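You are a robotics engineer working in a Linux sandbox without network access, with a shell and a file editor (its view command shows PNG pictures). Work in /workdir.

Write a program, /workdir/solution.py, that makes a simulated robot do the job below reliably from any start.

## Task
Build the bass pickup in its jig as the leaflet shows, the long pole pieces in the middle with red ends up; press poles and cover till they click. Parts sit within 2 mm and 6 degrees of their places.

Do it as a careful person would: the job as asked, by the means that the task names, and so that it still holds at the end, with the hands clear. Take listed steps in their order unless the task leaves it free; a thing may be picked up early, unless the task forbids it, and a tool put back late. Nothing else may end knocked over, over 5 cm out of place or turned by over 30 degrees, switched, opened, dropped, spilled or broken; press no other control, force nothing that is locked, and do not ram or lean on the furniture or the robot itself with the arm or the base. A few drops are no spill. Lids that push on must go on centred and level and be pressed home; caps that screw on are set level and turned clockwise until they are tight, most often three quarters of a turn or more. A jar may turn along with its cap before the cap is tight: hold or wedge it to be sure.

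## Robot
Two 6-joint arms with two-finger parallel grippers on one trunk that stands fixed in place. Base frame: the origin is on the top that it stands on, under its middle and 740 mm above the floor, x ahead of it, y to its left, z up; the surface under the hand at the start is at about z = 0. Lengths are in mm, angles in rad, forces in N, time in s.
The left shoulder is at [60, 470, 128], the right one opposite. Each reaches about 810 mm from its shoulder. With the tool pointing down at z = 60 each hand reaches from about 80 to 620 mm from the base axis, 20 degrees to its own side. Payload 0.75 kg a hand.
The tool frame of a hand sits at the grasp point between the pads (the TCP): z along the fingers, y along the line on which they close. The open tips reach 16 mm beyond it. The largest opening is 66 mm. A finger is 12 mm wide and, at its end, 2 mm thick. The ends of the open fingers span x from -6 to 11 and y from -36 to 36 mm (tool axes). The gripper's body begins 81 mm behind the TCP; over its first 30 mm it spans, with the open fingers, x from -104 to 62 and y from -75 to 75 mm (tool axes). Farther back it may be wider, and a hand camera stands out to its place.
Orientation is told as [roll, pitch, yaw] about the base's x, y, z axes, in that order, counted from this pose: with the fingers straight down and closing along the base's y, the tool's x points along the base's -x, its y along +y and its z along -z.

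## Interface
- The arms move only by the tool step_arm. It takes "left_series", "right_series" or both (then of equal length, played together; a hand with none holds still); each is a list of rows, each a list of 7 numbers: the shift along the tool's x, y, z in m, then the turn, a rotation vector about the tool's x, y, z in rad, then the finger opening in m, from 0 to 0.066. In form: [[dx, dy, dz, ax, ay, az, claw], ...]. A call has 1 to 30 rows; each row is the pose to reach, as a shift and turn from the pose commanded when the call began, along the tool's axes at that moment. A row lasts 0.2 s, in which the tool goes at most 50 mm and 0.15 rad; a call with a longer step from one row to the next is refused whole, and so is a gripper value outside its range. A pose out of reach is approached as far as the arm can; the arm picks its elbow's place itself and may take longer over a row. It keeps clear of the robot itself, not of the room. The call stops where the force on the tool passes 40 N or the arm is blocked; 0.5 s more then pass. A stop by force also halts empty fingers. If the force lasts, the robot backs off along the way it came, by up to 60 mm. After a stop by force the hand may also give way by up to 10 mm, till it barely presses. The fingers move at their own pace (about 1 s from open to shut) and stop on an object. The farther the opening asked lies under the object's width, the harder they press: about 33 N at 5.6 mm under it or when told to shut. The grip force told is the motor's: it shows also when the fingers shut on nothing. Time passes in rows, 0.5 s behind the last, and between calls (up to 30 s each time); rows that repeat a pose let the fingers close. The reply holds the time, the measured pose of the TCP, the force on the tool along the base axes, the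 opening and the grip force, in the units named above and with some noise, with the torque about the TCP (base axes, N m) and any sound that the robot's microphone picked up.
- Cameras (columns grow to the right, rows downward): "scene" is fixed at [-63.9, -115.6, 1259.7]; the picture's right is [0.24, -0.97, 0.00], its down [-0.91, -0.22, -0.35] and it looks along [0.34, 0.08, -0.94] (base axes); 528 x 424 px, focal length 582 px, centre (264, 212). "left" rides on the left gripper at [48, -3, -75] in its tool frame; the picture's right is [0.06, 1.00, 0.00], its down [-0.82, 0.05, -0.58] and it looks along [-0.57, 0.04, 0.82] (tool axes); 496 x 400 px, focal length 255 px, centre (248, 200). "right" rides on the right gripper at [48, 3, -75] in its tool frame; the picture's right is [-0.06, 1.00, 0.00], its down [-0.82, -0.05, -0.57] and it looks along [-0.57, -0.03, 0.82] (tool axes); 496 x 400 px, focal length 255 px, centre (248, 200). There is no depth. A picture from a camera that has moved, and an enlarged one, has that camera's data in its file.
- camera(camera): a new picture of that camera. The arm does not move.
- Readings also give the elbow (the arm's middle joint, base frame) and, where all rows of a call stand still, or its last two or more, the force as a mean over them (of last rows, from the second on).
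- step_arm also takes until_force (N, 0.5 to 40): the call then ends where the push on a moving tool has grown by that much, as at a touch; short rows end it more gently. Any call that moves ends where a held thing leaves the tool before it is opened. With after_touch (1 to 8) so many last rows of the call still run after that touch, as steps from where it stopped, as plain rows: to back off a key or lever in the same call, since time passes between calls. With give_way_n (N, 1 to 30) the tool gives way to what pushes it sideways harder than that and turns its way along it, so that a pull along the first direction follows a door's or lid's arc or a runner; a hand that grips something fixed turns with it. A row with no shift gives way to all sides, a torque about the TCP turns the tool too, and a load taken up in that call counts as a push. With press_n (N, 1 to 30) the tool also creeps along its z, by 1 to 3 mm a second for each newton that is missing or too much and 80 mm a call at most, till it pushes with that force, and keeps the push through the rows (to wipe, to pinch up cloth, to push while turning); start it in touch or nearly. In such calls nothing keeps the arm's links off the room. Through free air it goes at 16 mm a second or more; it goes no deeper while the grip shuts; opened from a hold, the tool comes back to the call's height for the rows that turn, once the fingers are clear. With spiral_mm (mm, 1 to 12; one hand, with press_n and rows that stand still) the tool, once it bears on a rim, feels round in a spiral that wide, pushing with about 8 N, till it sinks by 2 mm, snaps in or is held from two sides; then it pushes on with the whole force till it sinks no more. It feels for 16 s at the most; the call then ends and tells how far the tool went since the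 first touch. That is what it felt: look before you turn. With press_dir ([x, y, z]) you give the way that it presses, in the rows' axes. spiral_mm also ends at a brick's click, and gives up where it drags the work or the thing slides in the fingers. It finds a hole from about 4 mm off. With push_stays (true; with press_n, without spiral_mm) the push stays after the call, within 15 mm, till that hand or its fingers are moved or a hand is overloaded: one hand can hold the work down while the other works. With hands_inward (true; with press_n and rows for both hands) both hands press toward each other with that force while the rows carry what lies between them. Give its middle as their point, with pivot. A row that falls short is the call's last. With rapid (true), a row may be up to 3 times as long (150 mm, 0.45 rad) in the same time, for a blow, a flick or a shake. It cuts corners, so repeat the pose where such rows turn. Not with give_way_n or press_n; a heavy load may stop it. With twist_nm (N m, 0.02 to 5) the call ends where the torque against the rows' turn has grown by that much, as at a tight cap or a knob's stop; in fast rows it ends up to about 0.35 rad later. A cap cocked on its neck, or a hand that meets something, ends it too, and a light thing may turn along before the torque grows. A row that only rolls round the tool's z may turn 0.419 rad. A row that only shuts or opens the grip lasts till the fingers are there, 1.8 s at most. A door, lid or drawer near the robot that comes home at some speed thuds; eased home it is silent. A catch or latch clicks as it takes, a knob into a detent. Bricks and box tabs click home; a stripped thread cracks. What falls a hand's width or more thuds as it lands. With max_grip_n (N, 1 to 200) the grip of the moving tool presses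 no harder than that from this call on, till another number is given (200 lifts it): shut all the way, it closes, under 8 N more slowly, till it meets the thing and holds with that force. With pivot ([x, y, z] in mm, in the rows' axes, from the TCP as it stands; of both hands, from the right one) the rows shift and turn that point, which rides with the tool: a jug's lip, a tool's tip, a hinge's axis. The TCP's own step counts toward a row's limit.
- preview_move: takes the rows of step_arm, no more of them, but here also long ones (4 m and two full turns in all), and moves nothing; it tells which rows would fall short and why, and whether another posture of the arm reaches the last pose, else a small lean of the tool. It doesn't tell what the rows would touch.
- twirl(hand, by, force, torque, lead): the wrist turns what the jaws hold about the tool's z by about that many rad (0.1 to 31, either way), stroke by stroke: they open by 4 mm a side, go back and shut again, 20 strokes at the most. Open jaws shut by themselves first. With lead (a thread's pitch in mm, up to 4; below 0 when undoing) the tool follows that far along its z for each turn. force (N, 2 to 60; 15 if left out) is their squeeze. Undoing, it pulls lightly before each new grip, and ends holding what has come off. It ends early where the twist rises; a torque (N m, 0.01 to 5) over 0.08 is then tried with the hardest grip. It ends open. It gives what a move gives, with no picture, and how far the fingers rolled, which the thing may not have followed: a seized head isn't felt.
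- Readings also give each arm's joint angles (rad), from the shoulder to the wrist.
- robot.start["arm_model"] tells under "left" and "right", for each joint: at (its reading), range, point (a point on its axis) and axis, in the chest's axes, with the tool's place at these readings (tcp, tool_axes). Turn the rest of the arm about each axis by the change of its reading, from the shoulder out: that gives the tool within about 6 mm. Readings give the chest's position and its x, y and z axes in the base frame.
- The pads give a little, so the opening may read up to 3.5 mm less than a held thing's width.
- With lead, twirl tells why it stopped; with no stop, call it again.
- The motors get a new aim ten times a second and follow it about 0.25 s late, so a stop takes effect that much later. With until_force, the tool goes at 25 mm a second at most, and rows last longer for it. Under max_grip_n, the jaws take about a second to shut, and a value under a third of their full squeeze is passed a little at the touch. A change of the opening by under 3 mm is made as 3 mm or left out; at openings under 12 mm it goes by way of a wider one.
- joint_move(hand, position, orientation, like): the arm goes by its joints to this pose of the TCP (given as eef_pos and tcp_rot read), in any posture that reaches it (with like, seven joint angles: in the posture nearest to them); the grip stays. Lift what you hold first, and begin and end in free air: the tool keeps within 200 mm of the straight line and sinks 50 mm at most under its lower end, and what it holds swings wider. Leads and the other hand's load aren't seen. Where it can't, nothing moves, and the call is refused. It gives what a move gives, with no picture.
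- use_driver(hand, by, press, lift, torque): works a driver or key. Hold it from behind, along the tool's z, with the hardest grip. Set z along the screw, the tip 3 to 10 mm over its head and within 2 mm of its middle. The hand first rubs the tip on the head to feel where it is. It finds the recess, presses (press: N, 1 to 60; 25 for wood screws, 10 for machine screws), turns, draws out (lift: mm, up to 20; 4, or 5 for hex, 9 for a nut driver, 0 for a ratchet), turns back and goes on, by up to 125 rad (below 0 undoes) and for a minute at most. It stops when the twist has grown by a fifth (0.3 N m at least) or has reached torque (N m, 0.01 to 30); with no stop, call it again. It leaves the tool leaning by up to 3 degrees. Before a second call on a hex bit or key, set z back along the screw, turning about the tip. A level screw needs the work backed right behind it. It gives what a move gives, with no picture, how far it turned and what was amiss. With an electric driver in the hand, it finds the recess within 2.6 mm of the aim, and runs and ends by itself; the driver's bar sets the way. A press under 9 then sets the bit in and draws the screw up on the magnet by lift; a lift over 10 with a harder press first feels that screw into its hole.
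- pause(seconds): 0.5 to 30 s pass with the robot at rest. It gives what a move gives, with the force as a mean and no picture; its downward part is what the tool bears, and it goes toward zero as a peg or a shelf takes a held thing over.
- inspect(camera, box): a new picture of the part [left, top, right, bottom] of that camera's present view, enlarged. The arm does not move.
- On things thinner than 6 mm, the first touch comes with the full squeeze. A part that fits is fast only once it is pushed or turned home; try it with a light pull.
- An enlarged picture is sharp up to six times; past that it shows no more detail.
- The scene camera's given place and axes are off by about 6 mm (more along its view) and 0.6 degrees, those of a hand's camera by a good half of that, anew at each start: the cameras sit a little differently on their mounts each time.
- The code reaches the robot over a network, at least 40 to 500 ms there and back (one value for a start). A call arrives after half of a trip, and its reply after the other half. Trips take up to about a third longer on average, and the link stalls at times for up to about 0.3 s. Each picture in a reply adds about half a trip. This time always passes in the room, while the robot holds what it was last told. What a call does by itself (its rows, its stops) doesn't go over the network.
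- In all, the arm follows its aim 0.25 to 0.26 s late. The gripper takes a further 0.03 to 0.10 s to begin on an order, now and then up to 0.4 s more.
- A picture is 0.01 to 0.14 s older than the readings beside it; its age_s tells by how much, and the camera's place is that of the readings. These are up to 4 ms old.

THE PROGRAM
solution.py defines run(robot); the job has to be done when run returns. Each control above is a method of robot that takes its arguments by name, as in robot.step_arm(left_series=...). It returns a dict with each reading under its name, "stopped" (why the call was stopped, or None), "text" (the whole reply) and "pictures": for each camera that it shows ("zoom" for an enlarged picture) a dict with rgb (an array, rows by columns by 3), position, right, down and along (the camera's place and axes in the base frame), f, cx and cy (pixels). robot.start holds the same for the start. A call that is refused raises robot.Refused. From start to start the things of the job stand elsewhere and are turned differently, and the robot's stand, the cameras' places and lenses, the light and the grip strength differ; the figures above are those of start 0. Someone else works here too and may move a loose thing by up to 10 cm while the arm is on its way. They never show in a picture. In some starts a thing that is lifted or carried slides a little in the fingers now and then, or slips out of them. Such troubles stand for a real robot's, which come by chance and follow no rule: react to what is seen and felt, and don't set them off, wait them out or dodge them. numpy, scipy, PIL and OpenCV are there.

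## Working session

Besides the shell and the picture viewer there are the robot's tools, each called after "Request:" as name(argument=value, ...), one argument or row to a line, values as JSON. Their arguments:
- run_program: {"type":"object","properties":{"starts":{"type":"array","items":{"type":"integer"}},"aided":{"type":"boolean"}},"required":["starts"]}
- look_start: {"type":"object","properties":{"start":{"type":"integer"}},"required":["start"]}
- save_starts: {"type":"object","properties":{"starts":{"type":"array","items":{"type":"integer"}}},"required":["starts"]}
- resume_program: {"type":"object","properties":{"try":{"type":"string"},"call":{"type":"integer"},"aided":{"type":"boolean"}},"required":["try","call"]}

Start 0 reads:
time: 0.0
left_eef_pos: [310.7, 170.7, 262.4]
left_tcp_rot: [0.009, 0.007, -0.002]
left_ft_force: [0.2, -0.2, -0.1]
left_wrist_torque: [0.02, 0.03, 0.02]
left_finger_gap: 66.1
left_grasp_force: 0.0
left_joint angles: [0.874, 0.122, 0.0, 1.302, 0.0, 1.728, 0.871]
left_elbow: [122.0, 397.1, 418.2]
right_eef_pos: [345.2, -80.0, 233.3]
right_tcp_rot: [-0.012, 0.009, 0.0]
right_ft_force: [0.8, 0.2, 0.3]
right_wrist_torque: [-0.04, -0.02, -0.04]
right_finger_gap: 66.1
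right_grasp_force: 0.0
right_joint angles: [0.939, 0.492, 0.0, 0.848, 0.002, 1.817, 0.939]
right_elbow: [175.0, -313.0, 364.1]
chest position: [-0.2, -0.1, 128.2]
chest axes: [[1.0, -0.0002, 0.0], [0.0002, 1.0, 0.0], [0.0, 0.0, 1.0]]
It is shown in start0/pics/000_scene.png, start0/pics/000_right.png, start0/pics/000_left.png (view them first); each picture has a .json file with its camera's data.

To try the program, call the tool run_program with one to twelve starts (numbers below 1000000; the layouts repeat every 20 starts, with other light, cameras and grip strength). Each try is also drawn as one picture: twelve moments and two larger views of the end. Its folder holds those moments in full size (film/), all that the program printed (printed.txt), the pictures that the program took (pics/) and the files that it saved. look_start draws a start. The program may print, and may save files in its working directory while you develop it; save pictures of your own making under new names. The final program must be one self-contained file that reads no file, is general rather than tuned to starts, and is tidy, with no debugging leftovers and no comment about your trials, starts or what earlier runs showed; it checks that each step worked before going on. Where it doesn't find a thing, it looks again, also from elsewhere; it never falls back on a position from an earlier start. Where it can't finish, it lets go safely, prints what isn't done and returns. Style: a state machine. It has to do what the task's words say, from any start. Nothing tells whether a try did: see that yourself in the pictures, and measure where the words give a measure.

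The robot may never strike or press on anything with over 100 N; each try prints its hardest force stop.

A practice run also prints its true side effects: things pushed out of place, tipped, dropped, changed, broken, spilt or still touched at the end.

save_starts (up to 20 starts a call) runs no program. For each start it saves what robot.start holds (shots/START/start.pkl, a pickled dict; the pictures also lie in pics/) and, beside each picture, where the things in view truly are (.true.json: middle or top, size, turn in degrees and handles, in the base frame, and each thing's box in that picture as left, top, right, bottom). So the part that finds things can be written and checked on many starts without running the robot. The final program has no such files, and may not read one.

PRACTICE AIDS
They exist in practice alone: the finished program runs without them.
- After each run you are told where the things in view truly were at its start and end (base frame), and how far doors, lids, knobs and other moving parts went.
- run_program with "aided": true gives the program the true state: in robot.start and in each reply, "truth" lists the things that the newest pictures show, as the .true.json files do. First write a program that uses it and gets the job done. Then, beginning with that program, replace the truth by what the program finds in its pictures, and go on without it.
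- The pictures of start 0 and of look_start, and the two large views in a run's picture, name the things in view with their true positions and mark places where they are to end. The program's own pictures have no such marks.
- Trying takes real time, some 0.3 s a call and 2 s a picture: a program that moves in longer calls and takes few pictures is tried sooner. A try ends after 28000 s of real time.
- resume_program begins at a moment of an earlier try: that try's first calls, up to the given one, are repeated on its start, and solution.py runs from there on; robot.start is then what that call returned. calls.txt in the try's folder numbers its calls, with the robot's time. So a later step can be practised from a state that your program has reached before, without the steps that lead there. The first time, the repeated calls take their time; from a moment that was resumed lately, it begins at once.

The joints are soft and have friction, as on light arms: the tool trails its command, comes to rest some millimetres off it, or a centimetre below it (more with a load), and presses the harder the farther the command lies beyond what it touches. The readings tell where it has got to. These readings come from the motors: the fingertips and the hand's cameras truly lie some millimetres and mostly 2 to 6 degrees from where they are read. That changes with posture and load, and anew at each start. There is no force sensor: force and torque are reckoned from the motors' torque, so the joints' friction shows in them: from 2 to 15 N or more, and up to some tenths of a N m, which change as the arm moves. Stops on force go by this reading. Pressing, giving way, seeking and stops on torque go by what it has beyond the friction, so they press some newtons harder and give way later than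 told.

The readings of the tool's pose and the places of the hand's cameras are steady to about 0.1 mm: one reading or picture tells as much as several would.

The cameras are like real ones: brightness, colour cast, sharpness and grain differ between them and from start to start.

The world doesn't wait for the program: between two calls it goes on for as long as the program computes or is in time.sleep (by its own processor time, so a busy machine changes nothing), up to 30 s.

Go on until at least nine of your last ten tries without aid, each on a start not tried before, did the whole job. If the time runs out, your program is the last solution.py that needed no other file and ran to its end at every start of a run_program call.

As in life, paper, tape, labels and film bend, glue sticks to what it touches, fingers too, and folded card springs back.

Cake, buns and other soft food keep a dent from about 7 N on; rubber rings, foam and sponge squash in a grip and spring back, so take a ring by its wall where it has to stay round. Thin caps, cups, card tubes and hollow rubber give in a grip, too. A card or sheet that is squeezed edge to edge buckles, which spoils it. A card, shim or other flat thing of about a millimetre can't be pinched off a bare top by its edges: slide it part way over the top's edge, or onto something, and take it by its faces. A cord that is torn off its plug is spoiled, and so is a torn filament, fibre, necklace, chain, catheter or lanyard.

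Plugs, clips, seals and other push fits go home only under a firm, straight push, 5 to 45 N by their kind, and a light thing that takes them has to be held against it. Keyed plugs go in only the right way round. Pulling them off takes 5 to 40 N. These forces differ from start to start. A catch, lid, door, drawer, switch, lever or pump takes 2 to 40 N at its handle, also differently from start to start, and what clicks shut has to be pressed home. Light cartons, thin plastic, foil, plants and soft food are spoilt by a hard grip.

```bash
cd /workdir; ls -laR . | head -50; cat start0/pics/*.json; nproc; free -g; python3 -V
```

```text
.:
total 16
drwxr-xr-x  4 agent agent 4096 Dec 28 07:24 .
drwxr-xr-x 22 root  root  4096 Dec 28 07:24 ..
drwxr-xr-x  2 agent agent 4096 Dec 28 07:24 pics
drwxr-xr-x  3 agent agent 4096 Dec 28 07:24 start0

./pics:
total 8
drwxr-xr-x 2 agent agent 4096 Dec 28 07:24 .
drwxr-xr-x 4 agent agent 4096 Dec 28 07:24 ..

./start0:
total 12
drwxr-xr-x 3 agent agent 4096 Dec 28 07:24 .
drwxr-xr-x 4 agent agent 4096 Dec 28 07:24 ..
drwxr-xr-x 2 agent agent 4096 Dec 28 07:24 pics

./start0/pics:
total 996
drwxr-xr-x 2 agent agent   4096 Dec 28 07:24 .
drwxr-xr-x 3 agent agent   4096 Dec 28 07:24 ..
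-rw-r--r-- 1 agent agent    193 Jan  1  1970 000_left.json
-rw-r--r-- 1 agent agent 284743 Jan  1  1970 000_left.png
-rw-r--r-- 1 agent agent    197 Jan  1  1970 000_right.json
-rw-r--r-- 1 agent agent 315951 Jan  1  1970 000_right.png
-rw-r--r-- 1 agent agent    197 Jan  1  1970 000_scene.json
-rw-r--r-- 1 agent agent 392304 Jan  1  1970 000_scene.png
{"position": [262.7, 166.7, 337.1], "right": [-0.0593, 0.9982, 0.009], "down": [0.8202, 0.0436, 0.5704], "along": [0.569, 0.0412, -0.8213], "f": 254.8, "cx": 248.0, "cy": 200.0, "age_s": 0.094}{"position": [298.2, -76.5, 308.4], "right": [0.0591, 0.9981, -0.0124], "down": [0.8213, -0.0415, 0.5689], "along": [0.5673, -0.0438, -0.8223], "f": 254.8, "cx": 248.0, "cy": 200.0, "age_s": 0.126}{"position": [-63.9, -115.6, 1259.7], "right": [0.2379, -0.9713, 0.0], "down": [-0.9086, -0.2225, -0.3535], "along": [0.3434, 0.0841, -0.9354], "f": 582.5, "cx": 264.0, "cy": 212.0, "age_s": 0.119}2
               total        used        free      shared  buff/cache   available
Mem:               3           0           3           0           0           3
Swap:              0           0           0
Python 3.13.15
```

View /workdir/start0/pics/000_scene.png

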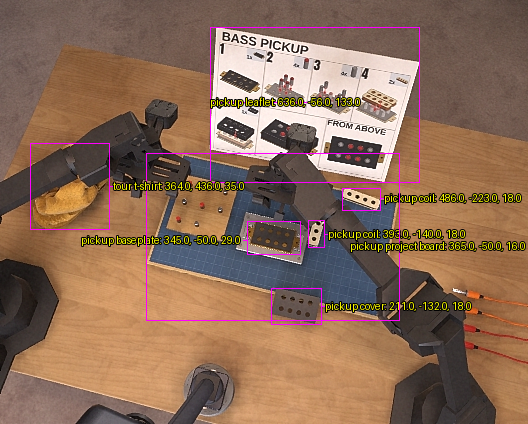

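View /workdir/start0/pics/000_right.png

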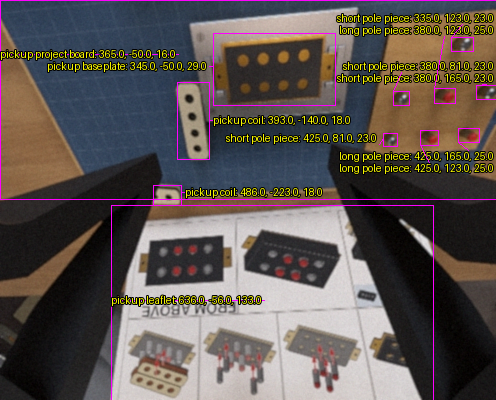

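View /workdir/start0/pics/000_left.png

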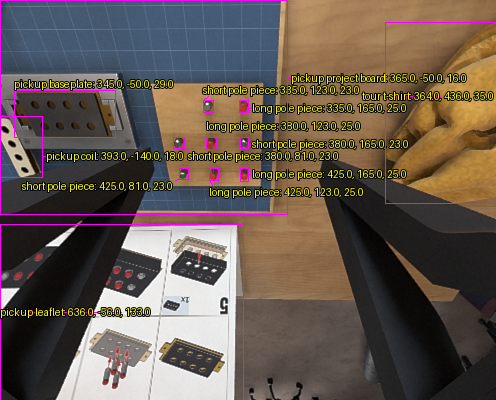

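Request:
save_starts(
  starts=[0,1,2,3,4,5,6,7,8,9,10,11,12,13,14,15,16,17,18,19],
)

```text
shots/0: start.pkl, pics/000_scene.true.json, pics/000_right.true.json, pics/000_left.true.json
shots/1: start.pkl, pics/000_scene.true.json, pics/000_right.true.json, pics/000_left.true.json
shots/2: start.pkl, pics/000_scene.true.json, pics/000_right.true.json, pics/000_left.true.json
shots/3: start.pkl, pics/000_scene.true.json, pics/000_right.true.json, pics/000_left.true.json
shots/4: start.pkl, pics/000_scene.true.json, pics/000_right.true.json, pics/000_left.true.json
shots/5: start.pkl, pics/000_scene.true.json, pics/000_right.true.json, pics/000_left.true.json
shots/6: start.pkl, pics/000_scene.true.json, pics/000_right.true.json, pics/000_left.true.json
shots/7: start.pkl, pics/000_scene.true.json, pics/000_right.true.json, pics/000_left.true.json
shots/8: start.pkl, pics/000_scene.true.json, pics/000_right.true.json, pics/000_left.true.json
shots/9: start.pkl, pics/000_scene.true.json, pics/000_right.true.json, pics/000_left.true.json
shots/10: start.pkl, pics/000_scene.true.json, pics/000_right.true.json, pics/000_left.true.json
shots/11: start.pkl, pics/000_scene.true.json, pics/000_right.true.json, pics/000_left.true.json
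shots/12: start.pkl, pics/000_scene.true.json, pics/000_right.true.json, pics/000_left.true.json
shots/13: start.pkl, pics/000_scene.true.json, pics/000_right.true.json, pics/000_left.true.json
shots/14: start.pkl, pics/000_scene.true.json, pics/000_right.true.json, pics/000_left.true.json
shots/15: start.pkl, pics/000_scene.true.json, pics/000_right.true.json, pics/000_left.true.json
shots/16: start.pkl, pics/000_scene.true.json, pics/000_right.true.json, pics/000_left.true.json
shots/17: start.pkl, pics/000_scene.true.json, pics/000_right.true.json, pics/000_left.true.json
shots/18: start.pkl, pics/000_scene.true.json, pics/000_right.true.json, pics/000_left.true.json
shots/19: start.pkl, pics/000_scene.true.json, pics/000_right.true.json, pics/000_left.true.json
```

Request:
look_start(
  start=1,
)

```text
time: 0.0
left_eef_pos: [357.0, 218.1, 235.4]
left_tcp_rot: [0.007, 0.009, -0.002]
left_ft_force: [0.2, -0.8, 0.6]
left_wrist_torque: [0.05, 0.0, -0.01]
left_finger_gap: 66.0
left_grasp_force: 0.1
left_joint angles: [0.702, 0.11, 0.0, 1.408, 0.002, 1.634, 0.702]
left_elbow: [131.1, 410.0, 420.2]
right_eef_pos: [346.2, -74.9, 233.4]
right_tcp_rot: [-0.012, 0.007, 0.0]
right_ft_force: [0.4, 0.0, 0.5]
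right_wrist_torque: [0.02, 0.0, 0.01]
right_finger_gap: 66.0
right_grasp_force: 0.1
right_joint angles: [0.944, 0.517, 0.0, 0.806, 0.0, 1.834, 0.942]
right_elbow: [177.2, -308.0, 359.0]
chest position: [-0.1, 0.1, 127.9]
chest axes: [[1.0, -0.0002, 0.0], [0.0002, 1.0, 0.0], [0.0, 0.0, 1.0]]
pictures: runs/002_start1/pics/000_scene.png, runs/002_start1/pics/000_right.png, runs/002_start1/pics/000_left.png
```

```bash
cd /workdir; cat shots/0/pics/000_scene.true.json; echo; cat shots/0/pics/000_right.true.json; echo; python3 -c "
import pickle
d=pickle.load(open('shots/0/start.pkl','rb'))
for k,v in d.items():
    if k=='pictures':
        for c,p in v.items(): print(c,{a:(b if a!='rgb' else b.shape) for a,b in p.items()})
    else: print(k,repr(v))
"
```

```text
{"time_s": 0.0, "things": [{"name": "pickup coil", "centre": [393.0, -140.0, 18.0], "size": [85.0, 24.0, 12.0], "yaw": -3.0, "tilt": 0, "foot_top_z": [12.0, 24.0], "box": [308, 220, 324, 247]}, {"name": "pickup coil", "centre": [486.0, -223.0, 18.0], "size": [85.0, 24.0, 12.0], "yaw": -98.0, "tilt": 0, "foot_top_z": [12.0, 24.0], "box": [342, 188, 380, 210]}, {"name": "short pole piece", "centre": [380.0, 165.0, 23.0], "size": [10.0, 10.0, 22.0], "yaw": -90.0, "tilt": 0, "foot_top_z": [12.0, 34.0]}, {"name": "long pole piece", "centre": [425.0, 165.0, 25.0], "size": [10.0, 10.0, 26.0], "yaw": -90.0, "tilt": 0, "foot_top_z": [12.0, 38.0]}, {"name": "long pole piece", "centre": [335.0, 165.0, 25.0], "size": [10.0, 10.0, 26.0], "yaw": -90.0, "tilt": 0, "foot_top_z": [12.0, 38.0]}, {"name": "short pole piece", "centre": [380.0, 81.0, 23.0], "size": [10.0, 10.0, 22.0], "yaw": -90.0, "tilt": 0, "foot_top_z": [12.0, 34.0]}, {"name": "short pole piece", "centre": [425.0, 81.0, 23.0], "size": [10.0, 10.0, 22.0], "yaw": -90.0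, "tilt": 0, "foot_top_z": [12.0, 34.0]}, {"name": "long pole piece", "centre": [380.0, 123.0, 25.0], "size": [10.0, 10.0, 26.0], "yaw": -90.0, "tilt": 0, "foot_top_z": [12.0, 38.0]}, {"name": "long pole piece", "centre": [425.0, 123.0, 25.0], "size": [10.0, 10.0, 26.0], "yaw": -90.0, "tilt": 0, "foot_top_z": [12.0, 38.0]}, {"name": "short pole piece", "centre": [335.0, 123.0, 23.0], "size": [10.0, 10.0, 22.0], "yaw": -90.0, "tilt": 0, "foot_top_z": [12.0, 34.0]}, {"name": "pickup cover", "centre": [211.0, -132.0, 18.0], "size": [96.0, 56.0, 19.0], "yaw": -89.0, "tilt": 17, "foot_top_z": [0.0, 35.0], "box": [271, 288, 321, 324]}, {"name": "pickup baseplate", "centre": [345.0, -50.0, 29.0], "size": [116.0, 56.0, 7.0], "yaw": -90.0, "tilt": 0, "foot_top_z": [26.0, 33.0], "box": [247, 221, 300, 254]}, {"name": "pickup project board", "centre": [365.0, -50.0, 16.0], "size": [520.0, 280.0, 32.0], "yaw": -90.0, "tilt": 0, "foot_top_z": [0.0, 32.0], "box": [146, 153, 399, 320]}, {"name": "pickup leaflet", "centre": [636.0, -56.0, 133.0], "size": [420.0, 193.0, 265.0], "yaw": -88.0, "tilt": 0, "foot_top_z": [0.0, 265.0], "box": [210, 27, 419, 182]}, {"name": "tour t-shirt", "centre": [364.0, 436.0, 35.0], "corners": [[461.0, 433.0, 31.0], [347.0, 559.0, 5.0], [249.0, 466.0, 3.0], [415.0, 350.0, 59.0]], "top_z": 103.0, "own_corners": [[388.0, 376.0, 1.0], [341.0, 427.0, 1.0], [375.0, 542.0, 1.0], [403.0, 460.0, 1.0]], "lies_open": 0.17, "neck": [386.0, 452.0, 77.0], "box": [30, 143, 109, 229]}]}
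{"time_s": 0.0, "things": [{"name": "pickup coil", "centre": [393.0, -140.0, 18.0], "size": [85.0, 24.0, 12.0], "yaw": -3.0, "tilt": 0, "foot_top_z": [12.0, 24.0], "box": [177, 82, 209, 159]}, {"name": "pickup coil", "centre": [486.0, -223.0, 18.0], "size": [85.0, 24.0, 12.0], "yaw": -98.0, "tilt": 0, "foot_top_z": [12.0, 24.0], "box": [153, 185, 181, 205]}, {"name": "short pole piece", "centre": [380.0, 165.0, 23.0], "size": [10.0, 10.0, 22.0], "yaw": -90.0, "tilt": 0, "foot_top_z": [12.0, 34.0], "box": [476, 85, 496, 99]}, {"name": "long pole piece", "centre": [425.0, 165.0, 25.0], "size": [10.0, 10.0, 26.0], "yaw": -90.0, "tilt": 0, "foot_top_z": [12.0, 38.0], "box": [458, 128, 479, 142]}, {"name": "long pole piece", "centre": [335.0, 165.0, 25.0], "size": [10.0, 10.0, 26.0], "yaw": -90.0, "tilt": 0, "foot_top_z": [12.0, 38.0]}, {"name": "short pole piece", "centre": [380.0, 81.0, 23.0], "size": [10.0, 10.0, 22.0], "yaw": -90.0, "tilt": 0, "foot_top_z": [12.0, 34.0], "box": [393, 91, 409, 105]}, {"name": "short pole piece", "centre": [425.0, 81.0, 23.0], "size": [10.0, 10.0, 22.0], "yaw": -90.0, "tilt": 0, "foot_top_z": [12.0, 34.0], "box": [383, 133, 397, 146]}, {"name": "long pole piece", "centre": [380.0, 123.0, 25.0], "size": [10.0, 10.0, 26.0], "yaw": -90.0, "tilt": 0, "foot_top_z": [12.0, 38.0], "box": [434, 88, 455, 103]}, {"name": "long pole piece", "centre": [425.0, 123.0, 25.0], "size": [10.0, 10.0, 26.0], "yaw": -90.0, "tilt": 0, "foot_top_z": [12.0, 38.0], "box": [420, 130, 438, 145]}, {"name": "short pole piece", "centre": [335.0, 123.0, 23.0], "size": [10.0, 10.0, 22.0], "yaw": -90.0, "tilt": 0, "foot_top_z": [12.0, 34.0], "box": [451, 37, 473, 51]}, {"name": "pickup cover", "centre": [211.0, -132.0, 18.0], "size": [96.0, 56.0, 19.0], "yaw": -89.0, "tilt":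 17, "foot_top_z": [0.0, 35.0]}, {"name": "pickup baseplate", "centre": [345.0, -50.0, 29.0], "size": [116.0, 56.0, 7.0], "yaw": -90.0, "tilt": 0, "foot_top_z": [26.0, 33.0], "box": [213, 33, 335, 105]}, {"name": "pickup project board", "centre": [365.0, -50.0, 16.0], "size": [520.0, 280.0, 32.0], "yaw": -90.0, "tilt": 0, "foot_top_z": [0.0, 32.0], "box": [0, 0, 496, 199]}, {"name": "pickup leaflet", "centre": [636.0, -56.0, 133.0], "size": [420.0, 193.0, 265.0], "yaw": -88.0, "tilt": 0, "foot_top_z": [0.0, 265.0], "box": [111, 205, 433, 400]}, {"name": "tour t-shirt", "centre": [364.0, 436.0, 35.0], "corners": [[461.0, 433.0, 31.0], [347.0, 559.0, 5.0], [249.0, 466.0, 3.0], [415.0, 350.0, 59.0]], "top_z": 103.0, "own_corners": [[388.0, 376.0, 1.0], [341.0, 427.0, 1.0], [375.0, 542.0, 1.0], [403.0, 460.0, 1.0]], "lies_open": 0.17, "neck": [386.0, 452.0, 77.0]}]}
stopped None
text 'time: 0.0\nleft_eef_pos: [310.7, 170.7, 262.4]\nleft_tcp_rot: [0.009, 0.007, -0.002]\nleft_ft_force: [0.2, -0.2, -0.1]\nleft_wrist_torque: [0.02, 0.03, 0.02]\nleft_finger_gap: 66.1\nleft_grasp_force: 0.0\nleft_joint angles: [0.874, 0.122, 0.0, 1.302, 0.0, 1.728, 0.871]\nleft_elbow: [122.0, 397.1, 418.2]\nright_eef_pos: [345.2, -80.0, 233.3]\nright_tcp_rot: [-0.012, 0.009, 0.0]\nright_ft_force: [0.8, 0.2, 0.3]\nright_wrist_torque: [-0.04, -0.02, -0.04]\nright_finger_gap: 66.1\nright_grasp_force: 0.0\nright_joint angles: [0.939, 0.492, 0.0, 0.848, 0.002, 1.817, 0.939]\nright_elbow: [175.0, -313.0, 364.1]\nchest position: [-0.2, -0.1, 128.2]\nchest axes: [[1.0, -0.0002, 0.0], [0.0002, 1.0, 0.0], [0.0, 0.0, 1.0]]'
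time 0.0
left_eef_pos [310.7, 170.7, 262.4]
left_tcp_rot [0.009, 0.007, -0.002]
left_ft_force [0.2, -0.2, -0.1]
left_wrist_torque [0.02, 0.03, 0.02]
left_finger_gap 66.1
left_grasp_force 0.0
left_joint angles [0.874, 0.122, 0.0, 1.302, 0.0, 1.728, 0.871]
left_elbow [122.0, 397.1, 418.2]
right_eef_pos [345.2, -80.0, 233.3]
right_tcp_rot [-0.012, 0.009, 0.0]
right_ft_force [0.8, 0.2, 0.3]
right_wrist_torque [-0.04, -0.02, -0.04]
right_finger_gap 66.1
right_grasp_force 0.0
right_joint angles [0.939, 0.492, 0.0, 0.848, 0.002, 1.817, 0.939]
right_elbow [175.0, -313.0, 364.1]
chest position [-0.2, -0.1, 128.2]
chest axes [[1.0, -0.0002, 0.0], [0.0002, 1.0, 0.0], [0.0, 0.0, 1.0]]
scene {'position': array([ -63.9, -115.6, 1259.7]), 'right': array([ 0.2379, -0.9713,  0.    ]), 'down': array([-0.9086, -0.2225, -0.3535]), 'along': array([ 0.3434,  0.0841, -0.9354]), 'f': 582.5, 'cx': 264.0, 'cy': 212.0, 'age_s': 0.119, 'rgb': (424, 528, 3)}
right {'position': array([298.2, -76.5, 308.4]), 'right': array([ 0.0591,  0.9981, -0.0124]), 'down': array([ 0.8213, -0.0415,  0.5689]), 'along': array([ 0.5673, -0.0438, -0.8223]), 'f': 254.8, 'cx': 248.0, 'cy': 200.0, 'age_s': 0.126, 'rgb': (400, 496, 3)}
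left {'position': array([262.7, 166.7, 337.1]), 'right': array([-0.0593,  0.9982,  0.009 ]), 'down': array([0.8202, 0.0436, 0.5704]), 'along': array([ 0.569 ,  0.0412, -0.8213]), 'f': 254.8, 'cx': 248.0, 'cy': 200.0, 'age_s': 0.094, 'rgb': (400, 496, 3)}
arm_model {'left': {'at': [0.87354, 0.1227, 0.00017, 1.30219, 0.0, 1.72857, 0.87179], 'range': [[-3.05433, 3.05433], [-1.81514, 1.22173], [0.0, 0.0], [0.03491, 3.10669], [-3.05433, 3.05433], [-1.8326, 2.19911], [-3.05433, 3.05433]], 'point': [[60.0, 470.0, -48.0], [60.0, 470.0, 0.0], [60.0, 470.0, 0.0], [121.5, 396.5, 290.5], [248.6, 244.8, 319.6], [312.1, 169.0, 334.1], [311.3, 169.9, 229.4]], 'axis': [[0.0, 0.0, -1.0], [0.7666, 0.6421, 0.0], [0.0, 0.0, 0.0], [0.7666, 0.6421, 0.0], [-0.6352, 0.7585, -0.1454], [0.7666, 0.6421, 0.0001], [0.0076, -0.0091, 0.9999]], 'slides': [False, False, False, False, False, False, False], 'tcp': [310.7, 170.8, 134.4], 'tool_axes': [[-1.0, 0.001, 0.0068], [0.001, 1.0, 0.0091], [-0.0068, 0.0091, -0.9999]]}, 'right': {'at': [0.93934, 0.49166, 0.0, 0.8484, 0.00105, 1.81636, 0.93864], 'range': [[-3.05433, 3.05433], [-1.81514, 1.22173], [0.0, 0.0], [0.03491, 3.10669], [-3.05433, 3.05433], [-1.8326, 2.19911], [-3.05433, 3.05433]], 'point': [[60.0, -470.0, -48.0], [60.0, -470.0, 0.0], [60.0, -470.0, 0.0], [174.6, -313.3, 236.4], [289.6, -156.2, 282.1], [347.0, -77.6, 304.9], [346.0, -78.8, 200.2]], 'axis': [[0.0, 0.0, 1.0], [-0.8071, 0.5904, 0.0], [0.0, 0.0, 0.0], [-0.8071, 0.5904, 0.0], [0.5748, 0.7858, 0.2286], [-0.8073, 0.5902, 0.001], [-0.0096, -0.0115, -0.9999]], 'slides': [False, False, False, False, False, False, False], 'tcp': [345.2, -79.9, 105.2], 'tool_axes': [[-1.0, 0.0, 0.0088], [-0.0001, 0.9999, -0.0115], [-0.0088, -0.0115, -0.9999]]}}
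```

```bash
cd /workdir; mkdir -p tmp; python3 -c "
import pickle,numpy as np,cv2
ims=[]
for s in range(20):
    d=pickle.load(open(f'shots/{s}/start.pkl','rb'))
    im=np.array(d['pictures']['scene']['rgb']).copy()
    cv2.putText(im,str(s),(5,25),0,0.9,(0,255,0),2)
    ims.append(im)
for k in range(0,20,6):
    sub=ims[k:k+6]
    while len(sub)<6: sub.append(np.zeros_like(ims[0]))
    m=np.vstack([np.hstack(sub[:3]),np.hstack(sub[3:])])
    cv2.imwrite(f'tmp/scenes{k//6}.png',m[:,:,::-1])
"
```

```text
(no output)
```

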